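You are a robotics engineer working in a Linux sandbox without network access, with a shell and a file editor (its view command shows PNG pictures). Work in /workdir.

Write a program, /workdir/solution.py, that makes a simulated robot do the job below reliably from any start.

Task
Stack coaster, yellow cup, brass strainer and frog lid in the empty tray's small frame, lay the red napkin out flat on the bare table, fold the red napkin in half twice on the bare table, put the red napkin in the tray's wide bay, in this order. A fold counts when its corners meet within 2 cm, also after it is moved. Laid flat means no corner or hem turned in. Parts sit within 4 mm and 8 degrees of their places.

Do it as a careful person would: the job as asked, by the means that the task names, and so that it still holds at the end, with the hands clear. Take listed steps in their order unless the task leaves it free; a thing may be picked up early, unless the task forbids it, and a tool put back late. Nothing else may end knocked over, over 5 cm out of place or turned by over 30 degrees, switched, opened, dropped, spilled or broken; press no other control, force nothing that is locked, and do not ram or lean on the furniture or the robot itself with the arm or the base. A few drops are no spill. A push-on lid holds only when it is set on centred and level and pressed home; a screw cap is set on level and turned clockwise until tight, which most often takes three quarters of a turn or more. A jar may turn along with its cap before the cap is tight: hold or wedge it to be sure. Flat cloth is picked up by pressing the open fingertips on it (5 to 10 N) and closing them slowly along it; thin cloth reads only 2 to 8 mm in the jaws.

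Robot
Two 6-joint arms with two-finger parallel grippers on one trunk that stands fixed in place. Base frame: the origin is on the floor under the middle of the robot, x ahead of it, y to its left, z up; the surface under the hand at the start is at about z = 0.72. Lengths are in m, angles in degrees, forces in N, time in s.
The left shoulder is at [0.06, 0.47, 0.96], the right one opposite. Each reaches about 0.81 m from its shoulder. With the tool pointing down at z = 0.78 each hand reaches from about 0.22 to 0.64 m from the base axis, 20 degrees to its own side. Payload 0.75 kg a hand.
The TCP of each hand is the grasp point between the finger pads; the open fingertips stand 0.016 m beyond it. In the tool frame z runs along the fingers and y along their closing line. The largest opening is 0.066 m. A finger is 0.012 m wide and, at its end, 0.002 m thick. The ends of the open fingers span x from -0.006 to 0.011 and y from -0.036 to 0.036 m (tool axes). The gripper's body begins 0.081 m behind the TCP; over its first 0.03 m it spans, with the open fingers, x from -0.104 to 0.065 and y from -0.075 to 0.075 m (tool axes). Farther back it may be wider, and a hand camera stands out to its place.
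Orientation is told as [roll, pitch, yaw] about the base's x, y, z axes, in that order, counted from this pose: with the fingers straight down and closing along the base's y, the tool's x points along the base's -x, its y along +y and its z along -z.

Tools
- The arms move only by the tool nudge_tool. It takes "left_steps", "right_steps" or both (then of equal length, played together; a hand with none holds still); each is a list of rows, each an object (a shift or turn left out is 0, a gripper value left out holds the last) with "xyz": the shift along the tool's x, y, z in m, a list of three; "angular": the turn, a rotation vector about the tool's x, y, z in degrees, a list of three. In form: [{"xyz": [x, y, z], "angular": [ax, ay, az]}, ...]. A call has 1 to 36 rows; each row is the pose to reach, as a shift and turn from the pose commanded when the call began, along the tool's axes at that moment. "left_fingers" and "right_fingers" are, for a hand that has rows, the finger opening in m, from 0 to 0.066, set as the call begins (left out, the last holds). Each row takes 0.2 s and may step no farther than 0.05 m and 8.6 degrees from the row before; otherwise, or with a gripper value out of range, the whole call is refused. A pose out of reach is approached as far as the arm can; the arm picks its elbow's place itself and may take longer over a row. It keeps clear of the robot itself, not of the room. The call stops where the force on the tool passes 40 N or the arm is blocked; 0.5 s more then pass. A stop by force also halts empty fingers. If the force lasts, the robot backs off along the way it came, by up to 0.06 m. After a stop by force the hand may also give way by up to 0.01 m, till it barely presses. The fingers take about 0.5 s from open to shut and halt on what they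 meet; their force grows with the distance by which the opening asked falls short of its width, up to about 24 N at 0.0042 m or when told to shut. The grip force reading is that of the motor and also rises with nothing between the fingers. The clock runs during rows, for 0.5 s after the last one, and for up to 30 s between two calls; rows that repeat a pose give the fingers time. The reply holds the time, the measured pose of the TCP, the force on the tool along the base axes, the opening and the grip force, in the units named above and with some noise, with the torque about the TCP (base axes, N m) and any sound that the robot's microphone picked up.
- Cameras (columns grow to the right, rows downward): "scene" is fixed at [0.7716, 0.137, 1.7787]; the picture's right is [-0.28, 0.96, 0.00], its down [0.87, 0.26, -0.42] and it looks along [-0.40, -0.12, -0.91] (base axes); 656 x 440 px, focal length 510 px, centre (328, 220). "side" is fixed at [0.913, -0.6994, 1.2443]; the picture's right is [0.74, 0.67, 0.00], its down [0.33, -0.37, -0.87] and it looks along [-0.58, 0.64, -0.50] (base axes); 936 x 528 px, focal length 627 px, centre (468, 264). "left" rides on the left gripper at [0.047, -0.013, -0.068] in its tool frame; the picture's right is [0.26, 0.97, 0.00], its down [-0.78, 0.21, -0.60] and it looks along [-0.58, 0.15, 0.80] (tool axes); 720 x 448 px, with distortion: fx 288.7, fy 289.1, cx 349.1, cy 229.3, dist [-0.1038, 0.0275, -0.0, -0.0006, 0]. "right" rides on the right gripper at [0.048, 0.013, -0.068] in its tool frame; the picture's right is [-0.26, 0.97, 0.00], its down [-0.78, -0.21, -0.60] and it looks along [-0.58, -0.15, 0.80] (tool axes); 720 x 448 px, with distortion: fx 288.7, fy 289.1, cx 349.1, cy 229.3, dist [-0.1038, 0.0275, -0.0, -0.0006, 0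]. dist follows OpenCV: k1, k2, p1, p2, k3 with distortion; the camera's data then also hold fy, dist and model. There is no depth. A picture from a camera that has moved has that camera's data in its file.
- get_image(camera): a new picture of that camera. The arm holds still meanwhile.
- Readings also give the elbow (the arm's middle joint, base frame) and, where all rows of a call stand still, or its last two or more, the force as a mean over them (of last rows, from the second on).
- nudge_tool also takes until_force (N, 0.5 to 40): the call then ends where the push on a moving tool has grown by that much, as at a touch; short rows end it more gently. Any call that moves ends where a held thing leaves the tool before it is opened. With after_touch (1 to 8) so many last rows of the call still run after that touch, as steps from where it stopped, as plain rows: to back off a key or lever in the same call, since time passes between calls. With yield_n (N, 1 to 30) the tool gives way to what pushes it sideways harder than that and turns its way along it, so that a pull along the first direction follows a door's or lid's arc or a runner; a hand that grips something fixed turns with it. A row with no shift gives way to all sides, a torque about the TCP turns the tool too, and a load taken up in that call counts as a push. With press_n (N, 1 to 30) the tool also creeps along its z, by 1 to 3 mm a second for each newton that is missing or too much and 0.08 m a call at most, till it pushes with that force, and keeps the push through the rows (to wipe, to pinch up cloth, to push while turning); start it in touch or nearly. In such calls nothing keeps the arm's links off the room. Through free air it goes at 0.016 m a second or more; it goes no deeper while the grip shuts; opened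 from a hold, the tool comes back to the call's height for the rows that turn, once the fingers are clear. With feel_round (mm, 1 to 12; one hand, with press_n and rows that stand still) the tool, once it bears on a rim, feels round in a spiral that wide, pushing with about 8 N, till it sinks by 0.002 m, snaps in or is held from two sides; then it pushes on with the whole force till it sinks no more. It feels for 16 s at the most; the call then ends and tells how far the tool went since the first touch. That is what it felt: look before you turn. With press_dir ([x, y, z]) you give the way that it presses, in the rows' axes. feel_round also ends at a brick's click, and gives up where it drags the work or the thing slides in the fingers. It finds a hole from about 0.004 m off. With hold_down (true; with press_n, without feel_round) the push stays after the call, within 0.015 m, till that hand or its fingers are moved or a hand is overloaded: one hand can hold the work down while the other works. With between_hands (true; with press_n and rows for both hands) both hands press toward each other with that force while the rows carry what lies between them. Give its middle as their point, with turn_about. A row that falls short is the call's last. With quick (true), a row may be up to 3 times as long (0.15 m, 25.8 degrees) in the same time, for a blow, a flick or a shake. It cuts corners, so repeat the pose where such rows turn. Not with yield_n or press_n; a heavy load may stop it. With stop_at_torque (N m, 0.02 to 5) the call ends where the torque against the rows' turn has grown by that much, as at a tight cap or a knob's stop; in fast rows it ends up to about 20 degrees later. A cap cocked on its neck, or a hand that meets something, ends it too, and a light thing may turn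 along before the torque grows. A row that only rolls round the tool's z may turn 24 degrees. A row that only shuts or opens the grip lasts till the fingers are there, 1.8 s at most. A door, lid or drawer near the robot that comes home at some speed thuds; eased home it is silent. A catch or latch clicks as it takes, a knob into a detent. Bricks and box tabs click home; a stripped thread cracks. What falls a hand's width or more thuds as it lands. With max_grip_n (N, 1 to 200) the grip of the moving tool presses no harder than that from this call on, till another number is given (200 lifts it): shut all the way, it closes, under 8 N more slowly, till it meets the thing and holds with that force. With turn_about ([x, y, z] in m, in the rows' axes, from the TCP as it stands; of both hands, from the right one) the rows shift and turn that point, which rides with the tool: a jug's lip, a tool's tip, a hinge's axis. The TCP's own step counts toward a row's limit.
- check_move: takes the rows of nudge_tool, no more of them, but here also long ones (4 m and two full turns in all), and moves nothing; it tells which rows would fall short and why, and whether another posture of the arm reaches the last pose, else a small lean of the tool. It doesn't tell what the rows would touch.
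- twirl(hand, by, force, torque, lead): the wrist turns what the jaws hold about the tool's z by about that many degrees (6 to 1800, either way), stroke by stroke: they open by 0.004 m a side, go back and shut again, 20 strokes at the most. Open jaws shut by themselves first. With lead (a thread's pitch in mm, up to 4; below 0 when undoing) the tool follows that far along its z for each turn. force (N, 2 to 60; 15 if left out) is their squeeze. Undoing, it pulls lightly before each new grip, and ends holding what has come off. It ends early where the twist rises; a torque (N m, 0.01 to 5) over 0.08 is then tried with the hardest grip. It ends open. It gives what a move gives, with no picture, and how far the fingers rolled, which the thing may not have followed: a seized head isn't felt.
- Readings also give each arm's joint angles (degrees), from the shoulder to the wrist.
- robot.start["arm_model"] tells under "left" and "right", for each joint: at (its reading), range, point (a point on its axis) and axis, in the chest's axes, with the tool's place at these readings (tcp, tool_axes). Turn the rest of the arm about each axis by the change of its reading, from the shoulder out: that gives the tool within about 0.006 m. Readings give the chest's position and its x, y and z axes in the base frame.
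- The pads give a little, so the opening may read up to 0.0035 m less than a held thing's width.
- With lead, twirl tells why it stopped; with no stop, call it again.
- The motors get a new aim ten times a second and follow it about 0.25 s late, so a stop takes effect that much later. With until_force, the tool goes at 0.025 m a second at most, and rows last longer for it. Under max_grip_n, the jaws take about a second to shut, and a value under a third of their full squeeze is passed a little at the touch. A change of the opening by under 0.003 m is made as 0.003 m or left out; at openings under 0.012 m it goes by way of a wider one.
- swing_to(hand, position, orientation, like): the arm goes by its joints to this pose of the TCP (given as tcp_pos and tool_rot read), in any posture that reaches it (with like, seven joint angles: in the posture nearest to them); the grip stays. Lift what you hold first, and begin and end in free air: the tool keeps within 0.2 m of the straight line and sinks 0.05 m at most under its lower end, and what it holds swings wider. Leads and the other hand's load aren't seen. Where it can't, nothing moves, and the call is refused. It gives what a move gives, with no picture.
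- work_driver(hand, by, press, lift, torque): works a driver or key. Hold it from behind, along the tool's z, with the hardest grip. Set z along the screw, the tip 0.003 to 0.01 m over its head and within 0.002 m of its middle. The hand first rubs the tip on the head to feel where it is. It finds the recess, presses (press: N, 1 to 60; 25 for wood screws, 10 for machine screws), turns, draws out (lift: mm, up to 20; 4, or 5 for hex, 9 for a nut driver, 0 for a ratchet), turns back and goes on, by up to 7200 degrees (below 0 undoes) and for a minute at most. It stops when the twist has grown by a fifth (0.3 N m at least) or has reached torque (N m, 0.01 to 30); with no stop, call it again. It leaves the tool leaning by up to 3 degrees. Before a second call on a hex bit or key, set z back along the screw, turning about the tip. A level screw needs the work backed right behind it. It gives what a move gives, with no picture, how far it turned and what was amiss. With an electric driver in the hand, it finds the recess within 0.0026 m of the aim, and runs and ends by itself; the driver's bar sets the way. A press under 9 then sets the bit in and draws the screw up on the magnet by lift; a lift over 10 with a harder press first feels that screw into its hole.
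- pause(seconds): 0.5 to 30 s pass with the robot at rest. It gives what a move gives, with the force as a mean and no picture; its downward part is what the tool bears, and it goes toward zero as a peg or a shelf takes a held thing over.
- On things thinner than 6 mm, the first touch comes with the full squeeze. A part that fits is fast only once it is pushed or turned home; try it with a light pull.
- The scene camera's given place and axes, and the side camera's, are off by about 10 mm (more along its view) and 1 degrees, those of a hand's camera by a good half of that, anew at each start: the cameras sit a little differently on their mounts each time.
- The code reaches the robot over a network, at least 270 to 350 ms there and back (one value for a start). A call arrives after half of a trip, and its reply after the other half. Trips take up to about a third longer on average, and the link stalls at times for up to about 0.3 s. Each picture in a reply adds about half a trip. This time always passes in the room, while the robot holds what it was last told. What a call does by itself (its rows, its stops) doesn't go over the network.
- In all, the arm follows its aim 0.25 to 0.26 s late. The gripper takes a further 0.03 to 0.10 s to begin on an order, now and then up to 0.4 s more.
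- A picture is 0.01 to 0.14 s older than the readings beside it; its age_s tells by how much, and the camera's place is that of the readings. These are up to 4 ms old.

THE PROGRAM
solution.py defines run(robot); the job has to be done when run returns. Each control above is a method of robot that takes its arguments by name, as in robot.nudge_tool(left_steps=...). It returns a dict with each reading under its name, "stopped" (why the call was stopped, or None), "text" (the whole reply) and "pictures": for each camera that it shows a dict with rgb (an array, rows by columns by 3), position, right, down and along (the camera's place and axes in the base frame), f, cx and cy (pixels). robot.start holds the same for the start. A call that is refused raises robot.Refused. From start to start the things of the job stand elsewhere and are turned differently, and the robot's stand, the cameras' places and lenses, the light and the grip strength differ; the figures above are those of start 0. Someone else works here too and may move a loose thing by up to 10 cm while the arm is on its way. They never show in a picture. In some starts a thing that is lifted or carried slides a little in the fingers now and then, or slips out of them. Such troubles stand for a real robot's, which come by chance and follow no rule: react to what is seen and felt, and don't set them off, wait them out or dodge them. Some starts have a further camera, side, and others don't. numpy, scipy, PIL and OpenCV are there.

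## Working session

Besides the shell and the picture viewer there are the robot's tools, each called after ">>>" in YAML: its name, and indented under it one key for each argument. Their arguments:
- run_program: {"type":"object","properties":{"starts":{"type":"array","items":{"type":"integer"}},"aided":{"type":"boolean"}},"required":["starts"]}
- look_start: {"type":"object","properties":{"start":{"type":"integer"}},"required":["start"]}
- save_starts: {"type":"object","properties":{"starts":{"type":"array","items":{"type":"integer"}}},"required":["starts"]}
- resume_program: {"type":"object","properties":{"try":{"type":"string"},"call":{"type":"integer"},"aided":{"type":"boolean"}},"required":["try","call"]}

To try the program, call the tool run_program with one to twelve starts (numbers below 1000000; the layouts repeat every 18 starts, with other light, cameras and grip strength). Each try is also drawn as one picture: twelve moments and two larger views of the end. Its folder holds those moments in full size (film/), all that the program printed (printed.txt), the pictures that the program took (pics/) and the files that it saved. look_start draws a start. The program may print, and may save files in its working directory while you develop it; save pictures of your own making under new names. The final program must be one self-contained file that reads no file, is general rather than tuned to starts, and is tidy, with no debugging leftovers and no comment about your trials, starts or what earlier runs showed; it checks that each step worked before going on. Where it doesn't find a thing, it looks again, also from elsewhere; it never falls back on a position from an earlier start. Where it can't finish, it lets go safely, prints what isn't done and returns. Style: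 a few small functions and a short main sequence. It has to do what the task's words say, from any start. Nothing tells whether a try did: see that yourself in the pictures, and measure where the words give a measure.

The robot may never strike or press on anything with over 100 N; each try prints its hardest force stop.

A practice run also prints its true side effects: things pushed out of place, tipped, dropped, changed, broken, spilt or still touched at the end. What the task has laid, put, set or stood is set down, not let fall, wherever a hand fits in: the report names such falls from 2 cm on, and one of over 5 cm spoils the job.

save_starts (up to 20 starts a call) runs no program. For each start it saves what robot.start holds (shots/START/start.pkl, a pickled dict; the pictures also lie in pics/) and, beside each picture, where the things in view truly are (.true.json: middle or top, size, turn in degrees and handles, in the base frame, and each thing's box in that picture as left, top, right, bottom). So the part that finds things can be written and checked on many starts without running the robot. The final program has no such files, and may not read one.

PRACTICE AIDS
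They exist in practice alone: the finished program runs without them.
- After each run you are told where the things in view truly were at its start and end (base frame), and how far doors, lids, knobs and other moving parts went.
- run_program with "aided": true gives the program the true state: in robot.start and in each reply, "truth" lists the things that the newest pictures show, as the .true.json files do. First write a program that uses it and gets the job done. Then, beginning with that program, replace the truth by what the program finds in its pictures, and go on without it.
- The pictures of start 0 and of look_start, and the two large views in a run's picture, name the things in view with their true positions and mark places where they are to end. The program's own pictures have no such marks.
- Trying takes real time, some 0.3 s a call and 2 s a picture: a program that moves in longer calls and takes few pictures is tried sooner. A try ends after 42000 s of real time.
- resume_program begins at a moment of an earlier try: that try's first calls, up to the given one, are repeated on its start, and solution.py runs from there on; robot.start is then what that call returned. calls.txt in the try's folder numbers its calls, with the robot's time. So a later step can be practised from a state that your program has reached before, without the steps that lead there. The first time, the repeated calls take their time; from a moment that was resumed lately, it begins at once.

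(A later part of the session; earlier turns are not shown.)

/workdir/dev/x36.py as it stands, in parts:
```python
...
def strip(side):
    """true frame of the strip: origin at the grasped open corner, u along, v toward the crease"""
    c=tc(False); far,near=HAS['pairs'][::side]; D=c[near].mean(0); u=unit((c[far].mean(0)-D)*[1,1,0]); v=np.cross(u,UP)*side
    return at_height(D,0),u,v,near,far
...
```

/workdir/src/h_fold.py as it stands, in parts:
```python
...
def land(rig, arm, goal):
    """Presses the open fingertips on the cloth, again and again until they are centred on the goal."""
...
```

View /workdir/tmp/v.png

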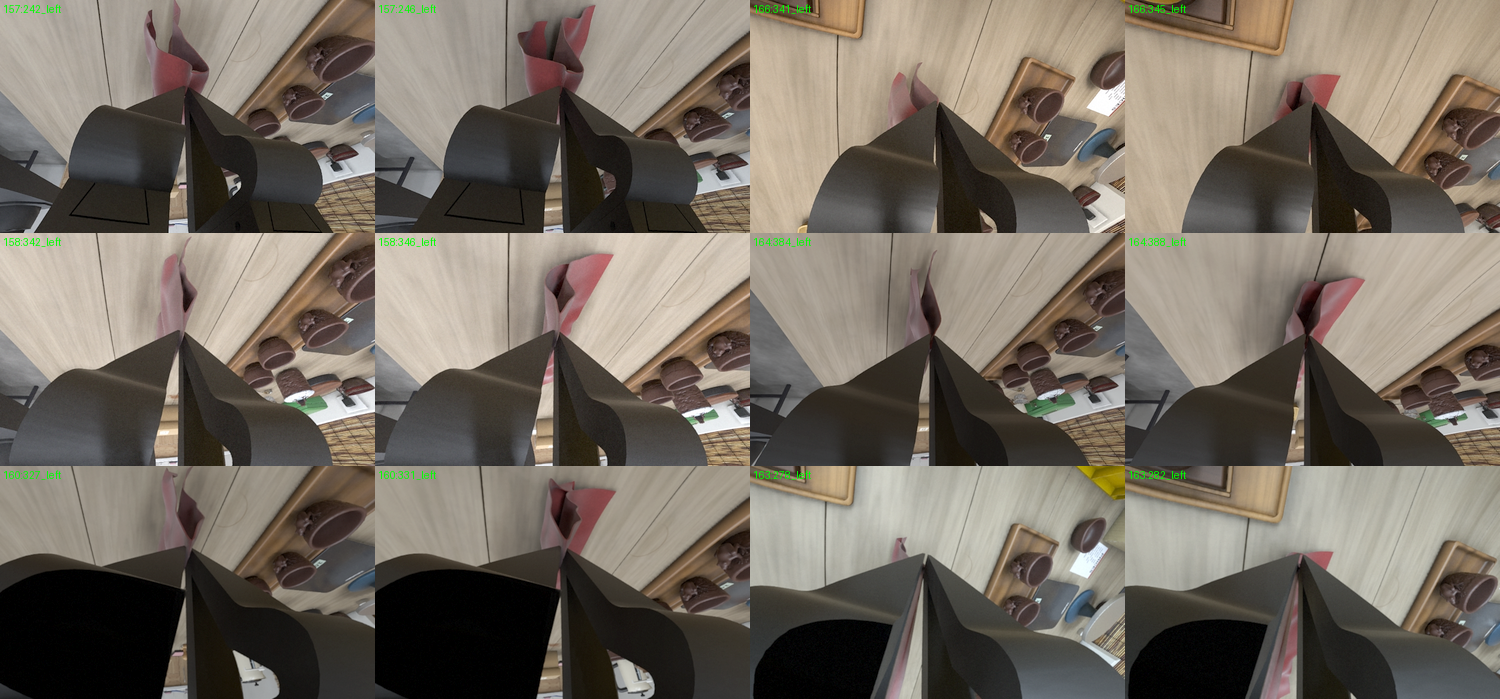

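```bash
cd /workdir; cat > tmp/ps.py <<'E'
import glob,re,sys
import numpy as np
for f in sorted(glob.glob('runs/*/dev.txt')):
    n=int(f[5:8])
    if n<int(sys.argv[1]): continue
    L=[l[4:].strip() for l in open(f) if l.startswith('RES')]; k=0; land={}; st=[]
    for l in L:
        if l.startswith('grips'): leans=re.findall(r'-?\d+',l)[:2]; land={'l':[],'r':[]}; st=[]
        if l.startswith('land ') and land: land[l[5]].append(l[7:])
        if l.startswith('st '): st.append(eval(l[3:]))
        if l.startswith('tilts'): tl=eval(l[6:].replace('] [','],['))
        if l.startswith('pinch ['):
            a=[eval(x) for x in re.findall(r'\[[^]]*\]',l)]; k+=1
            for i,h in enumerate('lr'):
                m=a[2][2*i:2*i+2]; nw=a[3][2*i:2*i+2]
                print(f[5:8],f.split('start')[1][:-8].ljust(3),k,h,'lean',leans[i].rjust(3),'n',len(land[h]),'tilt',str(tl[i][1:]).replace(' ','').ljust(17),'w',a[0][i],'mv',str(m).ljust(10),'asym',str(m[0]+m[1]-2*a[1][i]).rjust(3),'err',nw[0]+nw[1])
E
python3 tmp/ps.py 200
```

```text
203 79  1 l lean -15 n 1 tilt [-0.0,-0.0,0.1,0.1] w 6.6 mv [12, -15]  asym  -1 err -2
203 79  1 r lean  15 n 4 tilt [-0.1,-0.1,-0.1,0.3] w 2.0 mv [16, -29]  asym -15 err -14
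203 79  2 l lean -20 n 4 tilt [-0.0,-0.1,0.1,0.3] w 1.6 mv [14, -25]  asym -11 err -10
203 79  2 r lean  20 n 3 tilt [0.2,-0.3,-0.1,0.2] w 2.0 mv [23, -6]   asym  15 err 17
203 79  3 l lean -20 n 2 tilt [-0.1,0.2,0.1,0.0] w 8.6 mv [3, -15]   asym -10 err -12
203 79  3 r lean  20 n 2 tilt [0.3,0.3,0.5,0.8] w 8.6 mv [2, -7]    asym  -9 err -6
203 79  4 l lean -25 n 4 tilt [0.1,0.1,0.2,0.2] w 9.0 mv [7, -18]   asym -11 err -9
203 79  4 r lean  20 n 1 tilt [0.1,0.0,0.0,-0.2] w 6.6 mv [7, -8]    asym  -5 err -3
203 80  1 l lean  15 n 1 tilt [0.2,0.2,0.1,0.1] w 6.8 mv [17, -19]  asym   0 err 1
203 80  1 r lean  15 n 1 tilt [0.2,-0.2,-0.3,-0.2] w 5.8 mv [8, -13]   asym  -7 err -13
203 82  1 l lean   0 n 1 tilt [0.1,0.4,0.4,0.8] w 1.7 mv [5, -14]   asym  -3 err -4
203 82  1 r lean  15 n 1 tilt [-0.1,-0.1,-0.2,-0.1] w 1.7 mv [15, -15]  asym   0 err -4
203 86  1 l lean  15 n 4 tilt [0.1,0.2,0.2,0.1] w 8.0 mv [15, -15]  asym   0 err 0
203 86  1 r lean  15 n 3 tilt [-0.1,-0.1,-0.3,-0.4] w 5.7 mv [12, -17]  asym  -3 err -6
203 88  1 l lean  15 n 1 tilt [-0.2,0.1,0.0,-0.3] w 2.2 mv [10, -13]  asym  -5 err -3
203 88  1 r lean  15 n 2 tilt [-0.3,-0.4,-0.5,-0.6] w 1.8 mv [11, -28]  asym -17 err -15
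203 88  2 l lean  15 n 2 tilt [0.0,0.3,0.4,0.4] w 7.5 mv [13, -12]  asym  -1 err 1
203 88  2 r lean  15 n 1 tilt [-0.2,-0.3,-0.0,0.4] w 2.0 mv [8, 0]     asym   6 err 9
203 88  3 l lean  15 n 1 tilt [-0.1,0.0,-0.2,-0.6] w 2.0 mv [12, -18]  asym -10 err -9
203 88  3 r lean  15 n 2 tilt [-0.2,-0.1,-0.0,-0.0] w 2.0 mv [21, -26]  asym  -7 err -5
203 88  4 l lean  15 n 1 tilt [0.2,0.2,0.3,0.2] w 1.8 mv [14, -14]  asym  -4 err -2
203 88  4 r lean  15 n 1 tilt [-0.3,-0.3,-0.3,-0.0] w 2.4 mv [13, -6]   asym   5 err 9
204 103 1 l lean  15 n 1 tilt [0.1,0.2,0.2,0.1] w 1.9 mv [9, -13]   asym  -4 err 0
204 103 1 r lean  15 n 1 tilt [0.1,0.0,0.0,0.0] w 1.9 mv [19, -31]  asym -16 err -14
204 105 1 l lean  15 n 1 tilt [-0.1,0.1,0.3,0.3] w 1.7 mv [14, -14]  asym  -4 err -6
204 105 1 r lean  15 n 1 tilt [-0.1,-0.0,-0.3,-0.4] w 1.7 mv [9, -28]   asym -19 err -20
204 105 2 l lean  15 n 1 tilt [-0.3,0.1,0.1,0.2] w 2.0 mv [30, -11]  asym  15 err 15
204 105 2 r lean  15 n 1 tilt [0.1,-0.0,-0.2,-0.1] w 1.7 mv [13, -27]  asym -14 err -17
204 105 3 l lean  15 n 1 tilt [-0.1,0.0,-0.1,0.1] w 2.0 mv [-3, -18]  asym -21 err -21
204 105 3 r lean  15 n 3 tilt [0.1,-0.2,-0.3,-0.4] w 1.7 mv [13, -25]  asym -12 err -15
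204 106 1 l lean  15 n 2 tilt [0.2,0.5,0.5,0.1] w 1.5 mv [13, -16]  asym  -5 err -3
204 106 1 r lean  15 n 1 tilt [-0.0,-0.2,-0.3,0.1] w 7.4 mv [15, -16]  asym  -3 err 6
204 111 1 l lean  10 n 4 tilt [-0.3,-0.2,-0.3,-0.6] w 1.9 mv [8, -15]   asym  -9 err -11
204 111 1 r lean  15 n 3 tilt [0.2,-0.3,-0.3,-0.2] w 1.9 mv [14, -27]  asym -15 err -25
204 90  1 l lean  15 n 1 tilt [0.2,0.3,0.2,0.5] w 1.8 mv [12, -17]  asym  -5 err -4
204 90  1 r lean  15 n 1 tilt [0.0,-0.1,-0.3,-0.1] w 6.4 mv [16, -14]  asym   0 err -1
204 91  1 l lean   5 n 1 tilt [0.2,0.3,0.2,0.1] w 7.9 mv [8, -15]   asym  -5 err -6
204 91  1 r lean  15 n 3 tilt [0.1,0.0,-0.1,-0.1] w 4.1 mv [17, -14]  asym   3 err -3
204 92  1 l lean  15 n 1 tilt [0.0,-0.2,0.1,-0.4] w 6.2 mv [7, -14]   asym -11 err -7
204 92  1 r lean  15 n 1 tilt [0.2,0.1,0.1,-0.0] w 0.0 mv [-1, -14]  asym -17 err -23
204 92  2 l lean  15 n 1 tilt [-0.3,0.1,0.2,-0.1] w 2.0 mv [10, -15]  asym  -9 err -5
204 92  2 r lean  15 n 2 tilt [-0.3,-0.2,-0.4,-0.1] w 1.8 mv [14, -6]   asym   2 err -4
204 92  3 l lean  15 n 3 tilt [-0.2,-0.1,-0.2,-0.2] w 6.2 mv [16, -16]  asym  -2 err 2
204 92  3 r lean  15 n 3 tilt [-0.4,-0.4,-0.3,-0.1] w 5.6 mv [14, -15]  asym  -3 err -10
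208 119 1 l lean -20 n 1 tilt [-0.1,-0.2,-0.1]  w 1.9 mv [12, -12]  asym   0 err 6
208 119 1 r lean  20 n 1 tilt [0.4,-0.0,-0.1]   w 1.9 mv [18, -18]  asym  -4 err -3
208 119 2 l lean -20 n 1 tilt [0.3,0.2,0.0]     w 2.3 mv [10, -15]  asym  -1 err 4
208 119 2 r lean  20 n 1 tilt [0.5,-0.0,-0.1]   w 1.9 mv [9, -8]    asym  -5 err 1
208 120 1 l lean  10 n 1 tilt [-0.0,-0.0,-0.1]  w 0.0 mv [-5, -11]  asym -16 err -14
208 120 1 r lean  20 n 4 tilt [-0.1,-0.2,-0.4]  w 1.8 mv [6, -23]   asym -19 err -7
208 120 2 l lean  15 n 1 tilt [0.2,0.4,0.1]     w 1.8 mv [16, -9]   asym   5 err 11
208 120 2 r lean  20 n 1 tilt [0.2,-0.2,-0.1]   w 1.8 mv [0, -11]   asym -13 err 1
213 135 1 l lean  -5 n 3 tilt [0.4,0.6,0.4]     w 2.2 mv [13, -22]  asym  -9 err -4
213 135 1 r lean  15 n 1 tilt [0.0,0.0,-0.1]    w 1.9 mv [25, -14]  asym  11 err 18
213 137 1 l lean -10 n 1 tilt [0.1,0.2,0.2]     w 1.8 mv [5, -16]   asym -13 err 0
213 137 1 r lean  15 n 1 tilt [0.3,-0.1,-0.2]   w 1.8 mv [-5, -24]  asym -31 err -17
213 137 2 l lean -10 n 2 tilt [0.7,0.8,0.6]     w 1.8 mv [1, -19]   asym -18 err -4
213 137 2 r lean  15 n 1 tilt [0.3,-0.1,0.2]    w 1.8 mv [-3, -20]  asym -27 err -15
213 137 3 l lean -15 n 1 tilt [0.2,0.2,0.0]     w 1.8 mv [1, -15]   asym -16 err 1
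213 137 3 r lean  20 n 1 tilt [0.3,0.1,-0.1]    w 1.5 mv [5, -7]    asym  -6 err 7
213 138 1 l lean  10 n 1 tilt [-0.1,0.5,0.3]    w 2.1 mv [16, -13]  asym   1 err 4
213 138 1 r lean  20 n 3 tilt [0.3,0.2,0.1]     w 2.1 mv [16, -11]  asym   1 err 8
213 139 1 l lean  15 n 1 tilt [0.1,0.3,0.1]     w 1.7 mv [21, -15]  asym   2 err 4
213 139 1 r lean  15 n 1 tilt [0.2,0.2,0.1]     w 0.0 mv [-11, -11] asym -26 err -24
213 139 2 l lean  15 n 3 tilt [-0.0,0.3,0.3]    w 5.2 mv [12, -10]  asym  -2 err -2
213 139 2 r lean  15 n 2 tilt [0.2,0.2,0.3]     w 2.1 mv [6, -5]    asym  -1 err 2
213 139 3 l lean  15 n 1 tilt [0.0,0.3,-0.0]    w 1.8 mv [9, -12]   asym   1 err 0
213 139 3 r lean  15 n 1 tilt [-0.1,-0.2,0.1]   w 1.8 mv [5, -8]    asym  -3 err 2
213 143 1 l lean  15 n 2 tilt [0.2,0.3,0.4]     w 1.6 mv [19, -11]  asym   4 err 10
213 143 1 r lean  15 n 2 tilt [0.1,0.1,-0.1]    w 1.8 mv [10, -11]  asym  -3 err 6
214 146 1 l lean  15 n 1 tilt [0.0,0.0,0.1]     w 1.6 mv [13, -24]  asym -15 err -17
214 146 1 r lean  15 n 1 tilt [0.3,-0.1,-0.4]   w 0.0 mv [-9, -8]   asym -23 err -22
214 146 2 l lean  15 n 1 tilt [0.0,0.2,0.2]     w 1.8 mv [27, -22]  asym   1 err 3
214 146 2 r lean  15 n 1 tilt [-0.6,-0.7,-0.8]  w 1.6 mv [13, -12]  asym  -3 err 0
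215 157 1 l lean  15 n 1 tilt [-0.1,0.1,0.1]    w 1.7 mv [9, -13]   asym  -6 err 0
215 157 1 r lean  15 n 1 tilt [-0.1,-0.5,-0.3]  w 1.7 mv [13, -10]  asym   1 err 6
215 158 1 l lean  15 n 1 tilt [0.1,-0.0,0.1]    w 5.7 mv [10, -12]  asym  -6 err 7
215 158 1 r lean  15 n 2 tilt [0.3,-0.1,-0.4]   w 8.4 mv [15, -8]   asym   5 err 2
215 158 2 l lean  15 n 2 tilt [0.0,0.0,0.0]     w 1.9 mv [16, -11]  asym   5 err 17
215 158 2 r lean  15 n 1 tilt [0.2,-0.1,-0.0]   w 2.1 mv [9, -6]    asym  -3 err -5
215 160 1 l lean  15 n 1 tilt [-0.0,-0.2,-0.0]  w 1.9 mv [22, -40]  asym -18 err -16
215 160 1 r lean  15 n 4 tilt [-0.2,-0.6,-0.6]  w 1.5 mv [11, -8]   asym   1 err 5
215 160 2 l lean  15 n 1 tilt [0.2,0.1,-0.1]    w 1.5 mv [14, 11]   asym  21 err 20
215 160 2 r lean  15 n 3 tilt [-0.4,-0.4,-0.5]  w 1.5 mv [11, -12]  asym  -1 err 3
215 160 3 l lean  15 n 1 tilt [0.1,-0.1,-0.0]   w 1.9 mv [16, 5]    asym  21 err 27
215 160 3 r lean  15 n 1 tilt [0.1,-0.2,-0.1]   w 1.5 mv [11, -6]   asym  -1 err 5
215 161 1 l lean  15 n 1 tilt [-0.0,-0.0,-0.1]  w 4.2 mv [13, -15]  asym  -2 err -3
215 161 1 r lean  15 n 1 tilt [0.3,0.3,0.2]     w 1.9 mv [5, -10]   asym  -7 err -5
215 161 2 l lean  15 n 1 tilt [-0.1,-0.2,-0.2]  w 1.9 mv [12, -10]  asym   0 err -1
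215 161 2 r lean  15 n 1 tilt [0.3,0.1,-0.1]    w 1.6 mv [9, -7]    asym  -2 err 2
215 162 1 l lean  15 n 1 tilt [0.1,0.1,0.3]     w 1.7 mv [10, -13]  asym  -3 err 1
215 162 1 r lean  15 n 2 tilt [-0.0,-0.4,-0.4]  w 1.7 mv [12, -12]  asym  -2 err 4
215 163 1 l lean -15 n 1 tilt [-0.1,-0.2,-0.1]  w 4.8 mv [15, -16]  asym   1 err 2
215 163 1 r lean  20 n 4 tilt [0.3,0.3,0.5]     w 1.8 mv [9, -10]   asym  -7 err -7
215 164 1 l lean  15 n 1 tilt [-0.1,-0.1,-0.1]  w 0.0 mv [-5, -14]  asym -23 err -7
215 164 1 r lean  15 n 1 tilt [0.3,0.2,0.1]     w 0.0 mv [-7, -12]  asym -25 err -26
215 164 2 l lean  15 n 1 tilt [0.1,0.2,0.2]     w 1.9 mv [17, -11]  asym   0 err 14
215 164 2 r lean  15 n 1 tilt [-0.0,-0.0,-0.2]  w 0.0 mv [-11, -14] asym -29 err -29
215 164 3 l lean  15 n 4 tilt [0.3,0.3,0.3]     w 7.1 mv [9, -13]   asym  -2 err 11
215 164 3 r lean  15 n 4 tilt [-0.1,-0.4,-0.5]  w 1.9 mv [13, -15]  asym  -6 err -6
215 166 1 l lean  -5 n 4 tilt [0.0,-0.2,-0.3]   w 0.0 mv [-11, -22] asym -39 err -39
215 166 1 r lean  15 n 1 tilt [-0.2,-0.2,-0.4]  w 2.7 mv [13, -7]   asym   4 err 1
215 166 2 l lean -10 n 3 tilt [-0.1,-0.1,-0.1]  w 1.7 mv [14, -14]  asym  -2 err -1
215 166 2 r lean  15 n 1 tilt [-0.0,-0.4,-0.3]  w 2.9 mv [10, -3]   asym   3 err 3
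215 166 3 l lean -10 n 3 tilt [-0.2,-0.1,-0.1]  w 1.7 mv [14, -11]  asym   1 err 0
215 166 3 r lean  15 n 1 tilt [-0.0,-0.0,0.1]   w 1.9 mv [11, -7]   asym   2 err -1
215 173 1 l lean  10 n 1 tilt [0.2,0.2,0.2]     w 1.7 mv [15, -10]  asym   1 err 8
215 173 1 r lean  15 n 1 tilt [-0.1,-0.2,-0.1]  w 3.2 mv [1, -24]   asym -21 err -15
215 173 2 l lean  10 n 2 tilt [0.5,0.5,0.6]     w 2.0 mv [13, -13]  asym  -2 err 3
215 173 2 r lean  15 n 4 tilt [-0.0,-0.6,-0.7]  w 4.3 mv [7, -2]    asym   7 err 16
215 173 3 l lean  10 n 1 tilt [-0.0,-0.0,-0.2]  w 2.0 mv [12, -15]  asym  -3 err 4
215 173 3 r lean  15 n 1 tilt [0.1,0.2,0.5]     w 1.7 mv [9, -2]    asym   1 err 10
```

```bash
cd /workdir; cat > tmp/ps.py <<'E'
import glob,re,sys
import numpy as np
R=[]
for f in sorted(glob.glob('runs/*/dev.txt')):
    n=int(f[5:8])
    if n<int(sys.argv[1]): continue
    A=open(f).read().split('\n'); k=0; land={}; st=[]; F=[]
    for j,l in enumerate(A):
        if not l.startswith('RES'): continue
        l=l[4:].strip()
        if l.startswith('laid'): o=l[5:17].replace(', ','')
        if l.startswith('grips'): leans=re.findall(r'-?\d+',l)[:2]; land={'l':[],'r':[]}; st=[]; F=[]
        if l.startswith('before'): bf=eval(re.findall(r'\[[^]]*\]',l)[0])
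        if l.startswith('st '): st.append(eval(l[3:])); F.append(re.findall(r'F(\[[^]]*\])',[x for x in A[:j] if x.startswith('#')][-1]))
        if l.startswith('pinch [') and len(st)>2:
            a=[eval(x) for x in re.findall(r'\[[^]]*\]',l)]; k+=1
            for i,h in enumerate('lr'):
                m=a[2][2*i:2*i+2]; s=(1,-1)[i]; d=[s*x[i][1] for x in st]
                if k==1: R.append((m[0]+m[1]-2*a[1][i],f[5:8],f.split('start')[1][:-8].ljust(3),o,h,leans[i].rjust(3),'w',a[0][i],'mv',str(m).ljust(10),'near/far',bf[2*i]-d[0],bf[2*i+1]-d[0],'mid',str((bf[2*i]+bf[2*i+1])/2-d[0]).rjust(4),'drift',*d,a[1][i],F[1][i] if len(F[1])>1 else ''))
for r in sorted(R): print(*r)
E
python3 tmp/ps.py 200
```

```text
-39 215 166 [1230] l  -5 w 0.0 mv [-11, -22] near/far -140 136 mid -2.0 drift 2 3 3 3 [-2.9, 3.1, 9.7]
-31 213 137 [3012] r  15 w 1.8 mv [-5, -24]  near/far -118 131 mid  6.5 drift 0 1 1 1 [-1.0, -3.0, 10.7]
-26 213 139 [1230] r  15 w 0.0 mv [-11, -11] near/far -126 128 mid  1.0 drift 0 1 2 2 [-4.1, -7.0, 11.2]
-25 215 164 [1230] r  15 w 0.0 mv [-7, -12]  near/far -134 134 mid  0.0 drift 0 1 2 3 [-9.8, -7.3, 11.9]
-23 214 146 [1230] r  15 w 0.0 mv [-9, -8]   near/far -130 132 mid  1.0 drift -1 0 1 3 [-4.4, -3.9, 9.5]
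-23 215 164 [1230] l  15 w 0.0 mv [-5, -14]  near/far -123 137 mid  7.0 drift 1 2 2 2 [-1.8, 1.8, 11.6]
-21 215 173 [1230] r  15 w 3.2 mv [1, -24]   near/far -124 132 mid  4.0 drift -1 0 0 -1 [-2.5, -4.3, 10.5]
-19 204 105 [0123] r  15 w 1.7 mv [9, -28]   near/far -133 132 mid -0.5 drift 0 0 1 1 0 [-5.5, -5.0, 10.7]
-19 208 120 [1230] r  20 w 1.8 mv [6, -23]   near/far -120 130 mid  5.0 drift 1 2 2 1 [-1.7, -2.7, 9.5]
-18 215 160 [1230] l  15 w 1.9 mv [22, -40]  near/far -130 134 mid  2.0 drift -1 0 1 0 [-5.2, 6.0, 11.7]
-17 203 88  [0123] r  15 w 1.8 mv [11, -28]  near/far -131 135 mid  2.0 drift -1 0 0 0 0 [-0.2, 0.1, 9.2]
-17 204 92  [0123] r  15 w 0.0 mv [-1, -14]  near/far -140 134 mid -3.0 drift 0 0 1 1 1 [-8.4, -6.0, 12.1]
-16 204 103 [0123] r  15 w 1.9 mv [19, -31]  near/far -135 136 mid  0.5 drift 0 2 2 2 2 [-5.9, -7.4, 9.4]
-16 208 120 [1230] l  10 w 0.0 mv [-5, -11]  near/far -132 135 mid  1.5 drift 0 0 0 0 [-3.4, 2.1, 10.6]
-15 203 79  [1230] r  15 w 2.0 mv [16, -29]  near/far -135 132 mid -1.5 drift 2 3 3 1 1 [0.5, -0.2, 10.2]
-15 204 111 [0123] r  15 w 1.9 mv [14, -27]  near/far -138 130 mid -4.0 drift -1 2 2 2 1 [-3.9, -3.1, 10.5]
-15 214 146 [1230] l  15 w 1.6 mv [13, -24]  near/far -134 130 mid -2.0 drift 1 1 1 2 [0.8, -0.1, 10.0]
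-13 213 137 [3012] l -10 w 1.8 mv [5, -16]   near/far -117 131 mid  7.0 drift 0 1 1 1 [-1.2, -0.1, 8.8]
-11 204 92  [0123] l  15 w 6.2 mv [7, -14]   near/far -128 130 mid  1.0 drift 1 2 3 1 2 [-7.4, 6.0, 11.2]
-9 204 111 [0123] l  10 w 1.9 mv [8, -15]   near/far -132 130 mid -1.0 drift 0 2 2 1 1 [0.3, -0.1, 11.7]
-9 213 135 [1230] l  -5 w 2.2 mv [13, -22]  near/far -128 129 mid  0.5 drift 1 1 0 0 [0.8, 0.2, 9.7]
-7 203 80  [0123] r  15 w 5.8 mv [8, -13]   near/far -136 132 mid -2.0 drift -1 0 1 1 1 [-5.2, -3.9, 12.6]
-7 215 161 [1230] r  15 w 1.9 mv [5, -10]   near/far -129 131 mid  1.0 drift 0 1 1 1 [-2.9, -3.8, 9.7]
-7 215 163 [1230] r  20 w 1.8 mv [9, -10]   near/far -131 131 mid  0.0 drift 0 1 2 3 [-5.3, -5.0, 10.2]
-6 215 157 [1230] l  15 w 1.7 mv [9, -13]   near/far -128 132 mid  2.0 drift 1 2 1 1 [-0.5, 1.1, 9.2]
-6 215 158 [1230] l  15 w 5.7 mv [10, -12]  near/far -122 133 mid  5.5 drift 1 1 1 2 [-2.0, 0.4, 8.4]
-5 203 88  [0123] l  15 w 2.2 mv [10, -13]  near/far -132 132 mid  0.0 drift 1 2 3 2 1 [-2.4, 3.3, 11.7]
-5 204 106 [0123] l  15 w 1.5 mv [13, -16]  near/far -133 135 mid  1.0 drift 0 2 2 1 1 [-1.8, 1.4, 11.6]
-5 204 90  [0123] l  15 w 1.8 mv [12, -17]  near/far -132 133 mid  0.5 drift 0 0 -1 0 0 [3.2, -2.3, 8.7]
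-5 204 91  [0123] l   5 w 7.9 mv [8, -15]   near/far -133 132 mid -0.5 drift 0 0 0 -1 -1 [-0.8, 1.2, 10.1]
-4 204 103 [0123] l  15 w 1.9 mv [9, -13]   near/far -130 134 mid  2.0 drift 0 0 0 0 0 [-1.0, 1.7, 9.7]
-4 204 105 [0123] l  15 w 1.7 mv [14, -14]  near/far -134 133 mid -0.5 drift 0 1 2 2 2 [-2.1, 1.0, 11.1]
-4 208 119 [3012] r  20 w 1.9 mv [18, -18]  near/far -137 140 mid  1.5 drift 0 3 3 2 [-8.4, -10.2, 10.1]
-3 203 82  [1230] l   0 w 1.7 mv [5, -14]   near/far -131 132 mid  0.5 drift -1 0 -1 -2 -3 [-2.0, 2.7, 8.3]
-3 203 86  [1230] r  15 w 5.7 mv [12, -17]  near/far -135 134 mid -0.5 drift 0 0 1 1 -1 [-5.4, -5.9, 12.0]
-3 204 106 [0123] r  15 w 7.4 mv [15, -16]  near/far -134 141 mid  3.5 drift 1 2 2 1 1 [-0.3, -0.5, 10.1]
-3 213 143 [1230] r  15 w 1.8 mv [10, -11]  near/far -126 137 mid  5.5 drift -1 0 1 1 [-2.3, -1.2, 9.1]
-3 215 162 [1230] l  15 w 1.7 mv [10, -13]  near/far -131 136 mid  2.5 drift 0 0 1 0 [-3.6, 4.1, 10.9]
-2 215 161 [1230] l  15 w 4.2 mv [13, -15]  near/far -135 136 mid  0.5 drift -1 0 -1 0 [-3.6, 2.0, 10.5]
-2 215 162 [1230] r  15 w 1.7 mv [12, -12]  near/far -130 137 mid  3.5 drift 0 2 2 1 [-3.2, -4.2, 11.0]
-1 203 79  [1230] l -15 w 6.6 mv [12, -15]  near/far -138 135 mid -1.5 drift 1 1 1 0 -1 [-1.5, 2.8, 10.0]
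0 203 80  [0123] l  15 w 6.8 mv [17, -19]  near/far -135 136 mid  0.5 drift 0 0 0 -1 -1 [2.6, -1.0, 10.9]
0 203 82  [1230] r  15 w 1.7 mv [15, -15]  near/far -139 134 mid -2.5 drift 0 0 0 0 0 [-3.4, -1.9, 10.0]
0 203 86  [1230] l  15 w 8.0 mv [15, -15]  near/far -139 134 mid -2.5 drift 2 2 2 0 0 [-2.3, 0.6, 8.4]
0 204 90  [0123] r  15 w 6.4 mv [16, -14]  near/far -138 137 mid -0.5 drift 0 1 2 1 1 [-2.2, -1.6, 9.9]
0 208 119 [3012] l -20 w 1.9 mv [12, -12]  near/far -134 139 mid  2.5 drift 0 0 0 0 [-2.1, 1.8, 11.3]
1 213 138 [1230] l  10 w 2.1 mv [16, -13]  near/far -136 139 mid  1.5 drift 0 3 2 1 [-2.4, 2.7, 12.0]
1 213 138 [1230] r  20 w 2.1 mv [16, -11]  near/far -128 137 mid  4.5 drift -1 2 2 2 [2.4, 1.9, 9.9]
1 215 157 [1230] r  15 w 1.7 mv [13, -10]  near/far -131 135 mid  2.0 drift 1 2 2 1 [-3.7, -4.6, 10.9]
1 215 160 [1230] r  15 w 1.5 mv [11, -8]   near/far -129 135 mid  3.0 drift 0 1 1 1 [-2.5, -0.6, 9.3]
1 215 163 [1230] l -15 w 4.8 mv [15, -16]  near/far -132 134 mid  1.0 drift 0 0 0 -1 [-4.8, 5.6, 9.9]
1 215 173 [1230] l  10 w 1.7 mv [15, -10]  near/far -132 138 mid  3.0 drift 0 1 1 2 [-3.2, 1.8, 10.7]
2 213 139 [1230] l  15 w 1.7 mv [21, -15]  near/far -137 135 mid -1.0 drift 1 2 2 2 [0.0, 0.9, 9.7]
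3 204 91  [0123] r  15 w 4.1 mv [17, -14]  near/far -140 136 mid -2.0 drift -1 0 0 0 0 [1.5, 0.3, 10.9]
4 213 143 [1230] l  15 w 1.6 mv [19, -11]  near/far -133 139 mid  3.0 drift 0 1 2 2 [-6.3, 6.3, 11.8]
4 215 166 [1230] r  15 w 2.7 mv [13, -7]   near/far -131 125 mid -3.0 drift 1 1 1 1 [-2.3, -1.9, 10.4]
5 215 158 [1230] r  15 w 8.4 mv [15, -8]   near/far -132 130 mid -1.0 drift 0 1 2 1 [-4.6, -3.9, 10.2]
11 213 135 [1230] r  15 w 1.9 mv [25, -14]  near/far -129 138 mid  4.5 drift -1 -1 -1 0 [-0.3, 0.3, 8.8]
```

```bash
cd /workdir; for d in runs/214_* runs/215_*; do echo -n "${d#runs/} "; grep ^RES $d/dev.txt | grep -E 'sweep True|spread|unsmooth|laid|close' | sed 's/, /,/g; s/  */ /g; s/RES //' | awk '/close/&&!b{c=$0} /sweep/&&!b{b=1; printf "%s | %s",c,$0} /unsmooth|laid/&&!e{e=1; printf " | %s",$0}' | sed -E "s/close \[\('l',[0-9],[^]]*\],(-?[0-9]+)\),\('r',[0-9],[^]]*\],(-?[0-9]+)\)\]/in \1 \2/; s/sweep True //; s/'//g; s/unsmooth|laid \[1,2,3,0\]//"; echo; done; python3 tmp/ev.py 215 '157 158 160 164 161 162 163 166 173' 'grips' '0' left -1 5 '(200,20,560,250)'
```

```text
214_start132 in 10 91 | [(l,0.0019,hd14 t10>14,[2,-5,0],[[19,1,-1]]),(r,0.0022,hd83 t10>83,[2,1,-2],[[15,-1,-4]])] |  [269,252,252,271] [353,383] [1,1,28,5] (0.9,0.748)
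214_start134 in 17 125 | [(l,0.0019,hd19 t10>19,[-1,-2,-1],[[21,1,-4]]),(r,0.0016,hd-232 t10>128,[2,0,-2],[[10,1,-2]])] |  [269,265,271,272] [374,388] [1,1,6,5] (0.95,0.733)
214_start136 
214_start141 
214_start144 in 8 92 | [(l,0.0016,hd7 t10>7,[0,-3,1],[[13,-1,-9]]),(r,0.0016,hd-265 t10>95,[3,3,-2],[[13,0,-16]])] |  [273,265,269,272] [373,390] [1,6,7,3] (0.94,0.732)
214_start146 in 0 95 | [(l,0.0021,hd7 t10>7,[3,-3,-1],[[23,7,-16]]),(r,0.0018,hd-263 t40>97,[7,-3,-3],[[15,1,-13]])] |  [205,266,268,259] [354,350] [8,4,10,3] (0.83,0.748)
214_start147 in 25 112 | [(l,0.0021,hd22 t10>22,[2,-4,-2],[[19,-6,-3]]),(r,0.0018,hd-266 t30>94,[3,2,-2],[[6,2,-15]])] |  [270,253,266,273] [369,383] [1,8,5,4] (0.92,0.736)
214_start148 in 19 83 | [(l,0.0017,hd19 t10>19,[2,-4,-2],[[19,-1,-6]]),(r,0.0018,hd85 t10>85,[4,0,-2],[[17,2,-6]])] |  [258,258,266,271] [358,386] [10,8,4,6] (0.94,0.736)
214_start149 in 18 108 | [(l,0.0017,hd9 t10>9,[3,-3,0],[[20,0,-3]]),(r,0.0014,hd-252 t10>108,[3,0,-2],[[2,2,-10]])] |  [267,270,257,262] [356,390] [1,7,19,6] (0.95,0.739)
214_start151 in 38 115 | [(l,0.0026,hd10 t20>10,[2,-6,3],[[19,-6,0]]),(r,0.0015,hd-243 t10>117,[3,2,-1],[[3,-1,-10]])] |  [245,263,271,255] [353,377] [1,7,6,11] (0.91,0.742)
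214_start153 in 23 73 | [(l,0.0018,hd9 t25>9,[-1,0,-2],[[16,-6,-8]]),(r,0.0018,hd75 t10>75,[-1,3,-2],[[12,-3,-11]])] |  [272,267,258,274] [370,387] [1,5,3,5] (0.9,0.741)
214_start155 in 1 92 | [(l,0.0029,hd-7 t10>-7,[3,1,1],[]),(r,0.0018,hd-263 t25>97,[-1,3,-1],[[9,-2,-14]])]
215_start141 
215_start156 in -18 109 | [(l,0.0018,hd-18 t10>-18,[1,2,-2],[[15,-1,-4]]),(r,0.0018,hd-256 t30>104,[3,2,-3],[[20,-6,-10]])]
215_start157 in 14 128 | [(l,0.0017,hd14 t10>14,[3,-4,-2],[[17,-8,-4]]),(r,0.0015,hd-257 t40>103,[6,1,-2],[[12,-6,-19]])] |  [261,254,265,272] [363,380] [1,17,6,1] (0.89,0.737)
215_start158 in 7 101 | [(l,0.0019,hd7 t10>7,[1,-4,1],[[17,-11,0]]),(r,0.0017,hd-259 t25>101,[4,3,-2],[[17,-2,-24]])] |  [258,249,263,268] [343,389] [3,2,16,3] (0.88,0.744)
215_start159 
215_start160 in 23 95 | [(l,0.0019,hd23 t10>23,[1,-3,1],[[17,-8,-2]]),(r,0.0015,hd-265 t10>95,[3,3,-2],[[12,-1,-9]])] |  [266,247,264,271] [354,386] [8,6,3,5] (0.92,0.733)
215_start161 in 14 103 | [(l,0.0016,hd14 t10>14,[1,-1,-1],[[21,0,-5]]),(r,0.0016,hd-257 t10>103,[-1,-2,-2],[[11,-2,-9]])] |  [271,260,260,270] [373,378] [2,6,6,7] (0.92,0.738)
215_start162 in 10 95 | [(l,0.0017,hd10 t10>10,[1,-4,0],[[17,-5,-2]]),(r,0.0017,hd-265 t20>95,[5,2,-2],[[16,-1,-24]])] |  [268,265,267,274] [369,390] [1,9,4,4] (0.91,0.733)
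215_start163 in -14 112 | [(l,0.0018,hd-14 t10>-14,[3,-2,-1],[[19,-2,-10]]),(r,0.0011,hd-248 t10>112,[3,2,-2],[[10,0,-10]])] |  [266,269,262,273] [371,386] [1,9,7,6] (0.93,0.735)
215_start164 in 19 101 | [(l,0.0015,hd19 t10>19,[1,-5,-2],[[18,-1,-5]]),(r,0.0019,hd-264 t45>96,[6,-3,-2],[[14,-1,-19]])] |  [262,244,269,266] [348,387] [11,15,2,3] (0.92,0.735)
215_start166 in -11 128 | [(l,0.0015,hd-11 t10>-11,[4,-7,-2],[[16,-14,-4]]),(r,0.0017,hd-232 t15>128,[2,3,-1],[[11,1,-13]])] |  [276,264,257,269] [367,385] [5,10,2,4] (0.93,0.739)
215_start173 in -29 113 | [(l,0.0035,hd-29 t10>-29,[3,-7,0],[[4,-13,1]]),(r,0.002,hd-252 t50>108,[0,5,-1],[[12,-2,-20]])] |  [270,267,256,275] [372,383] [2,10,2,3] (0.9,0.74)
```

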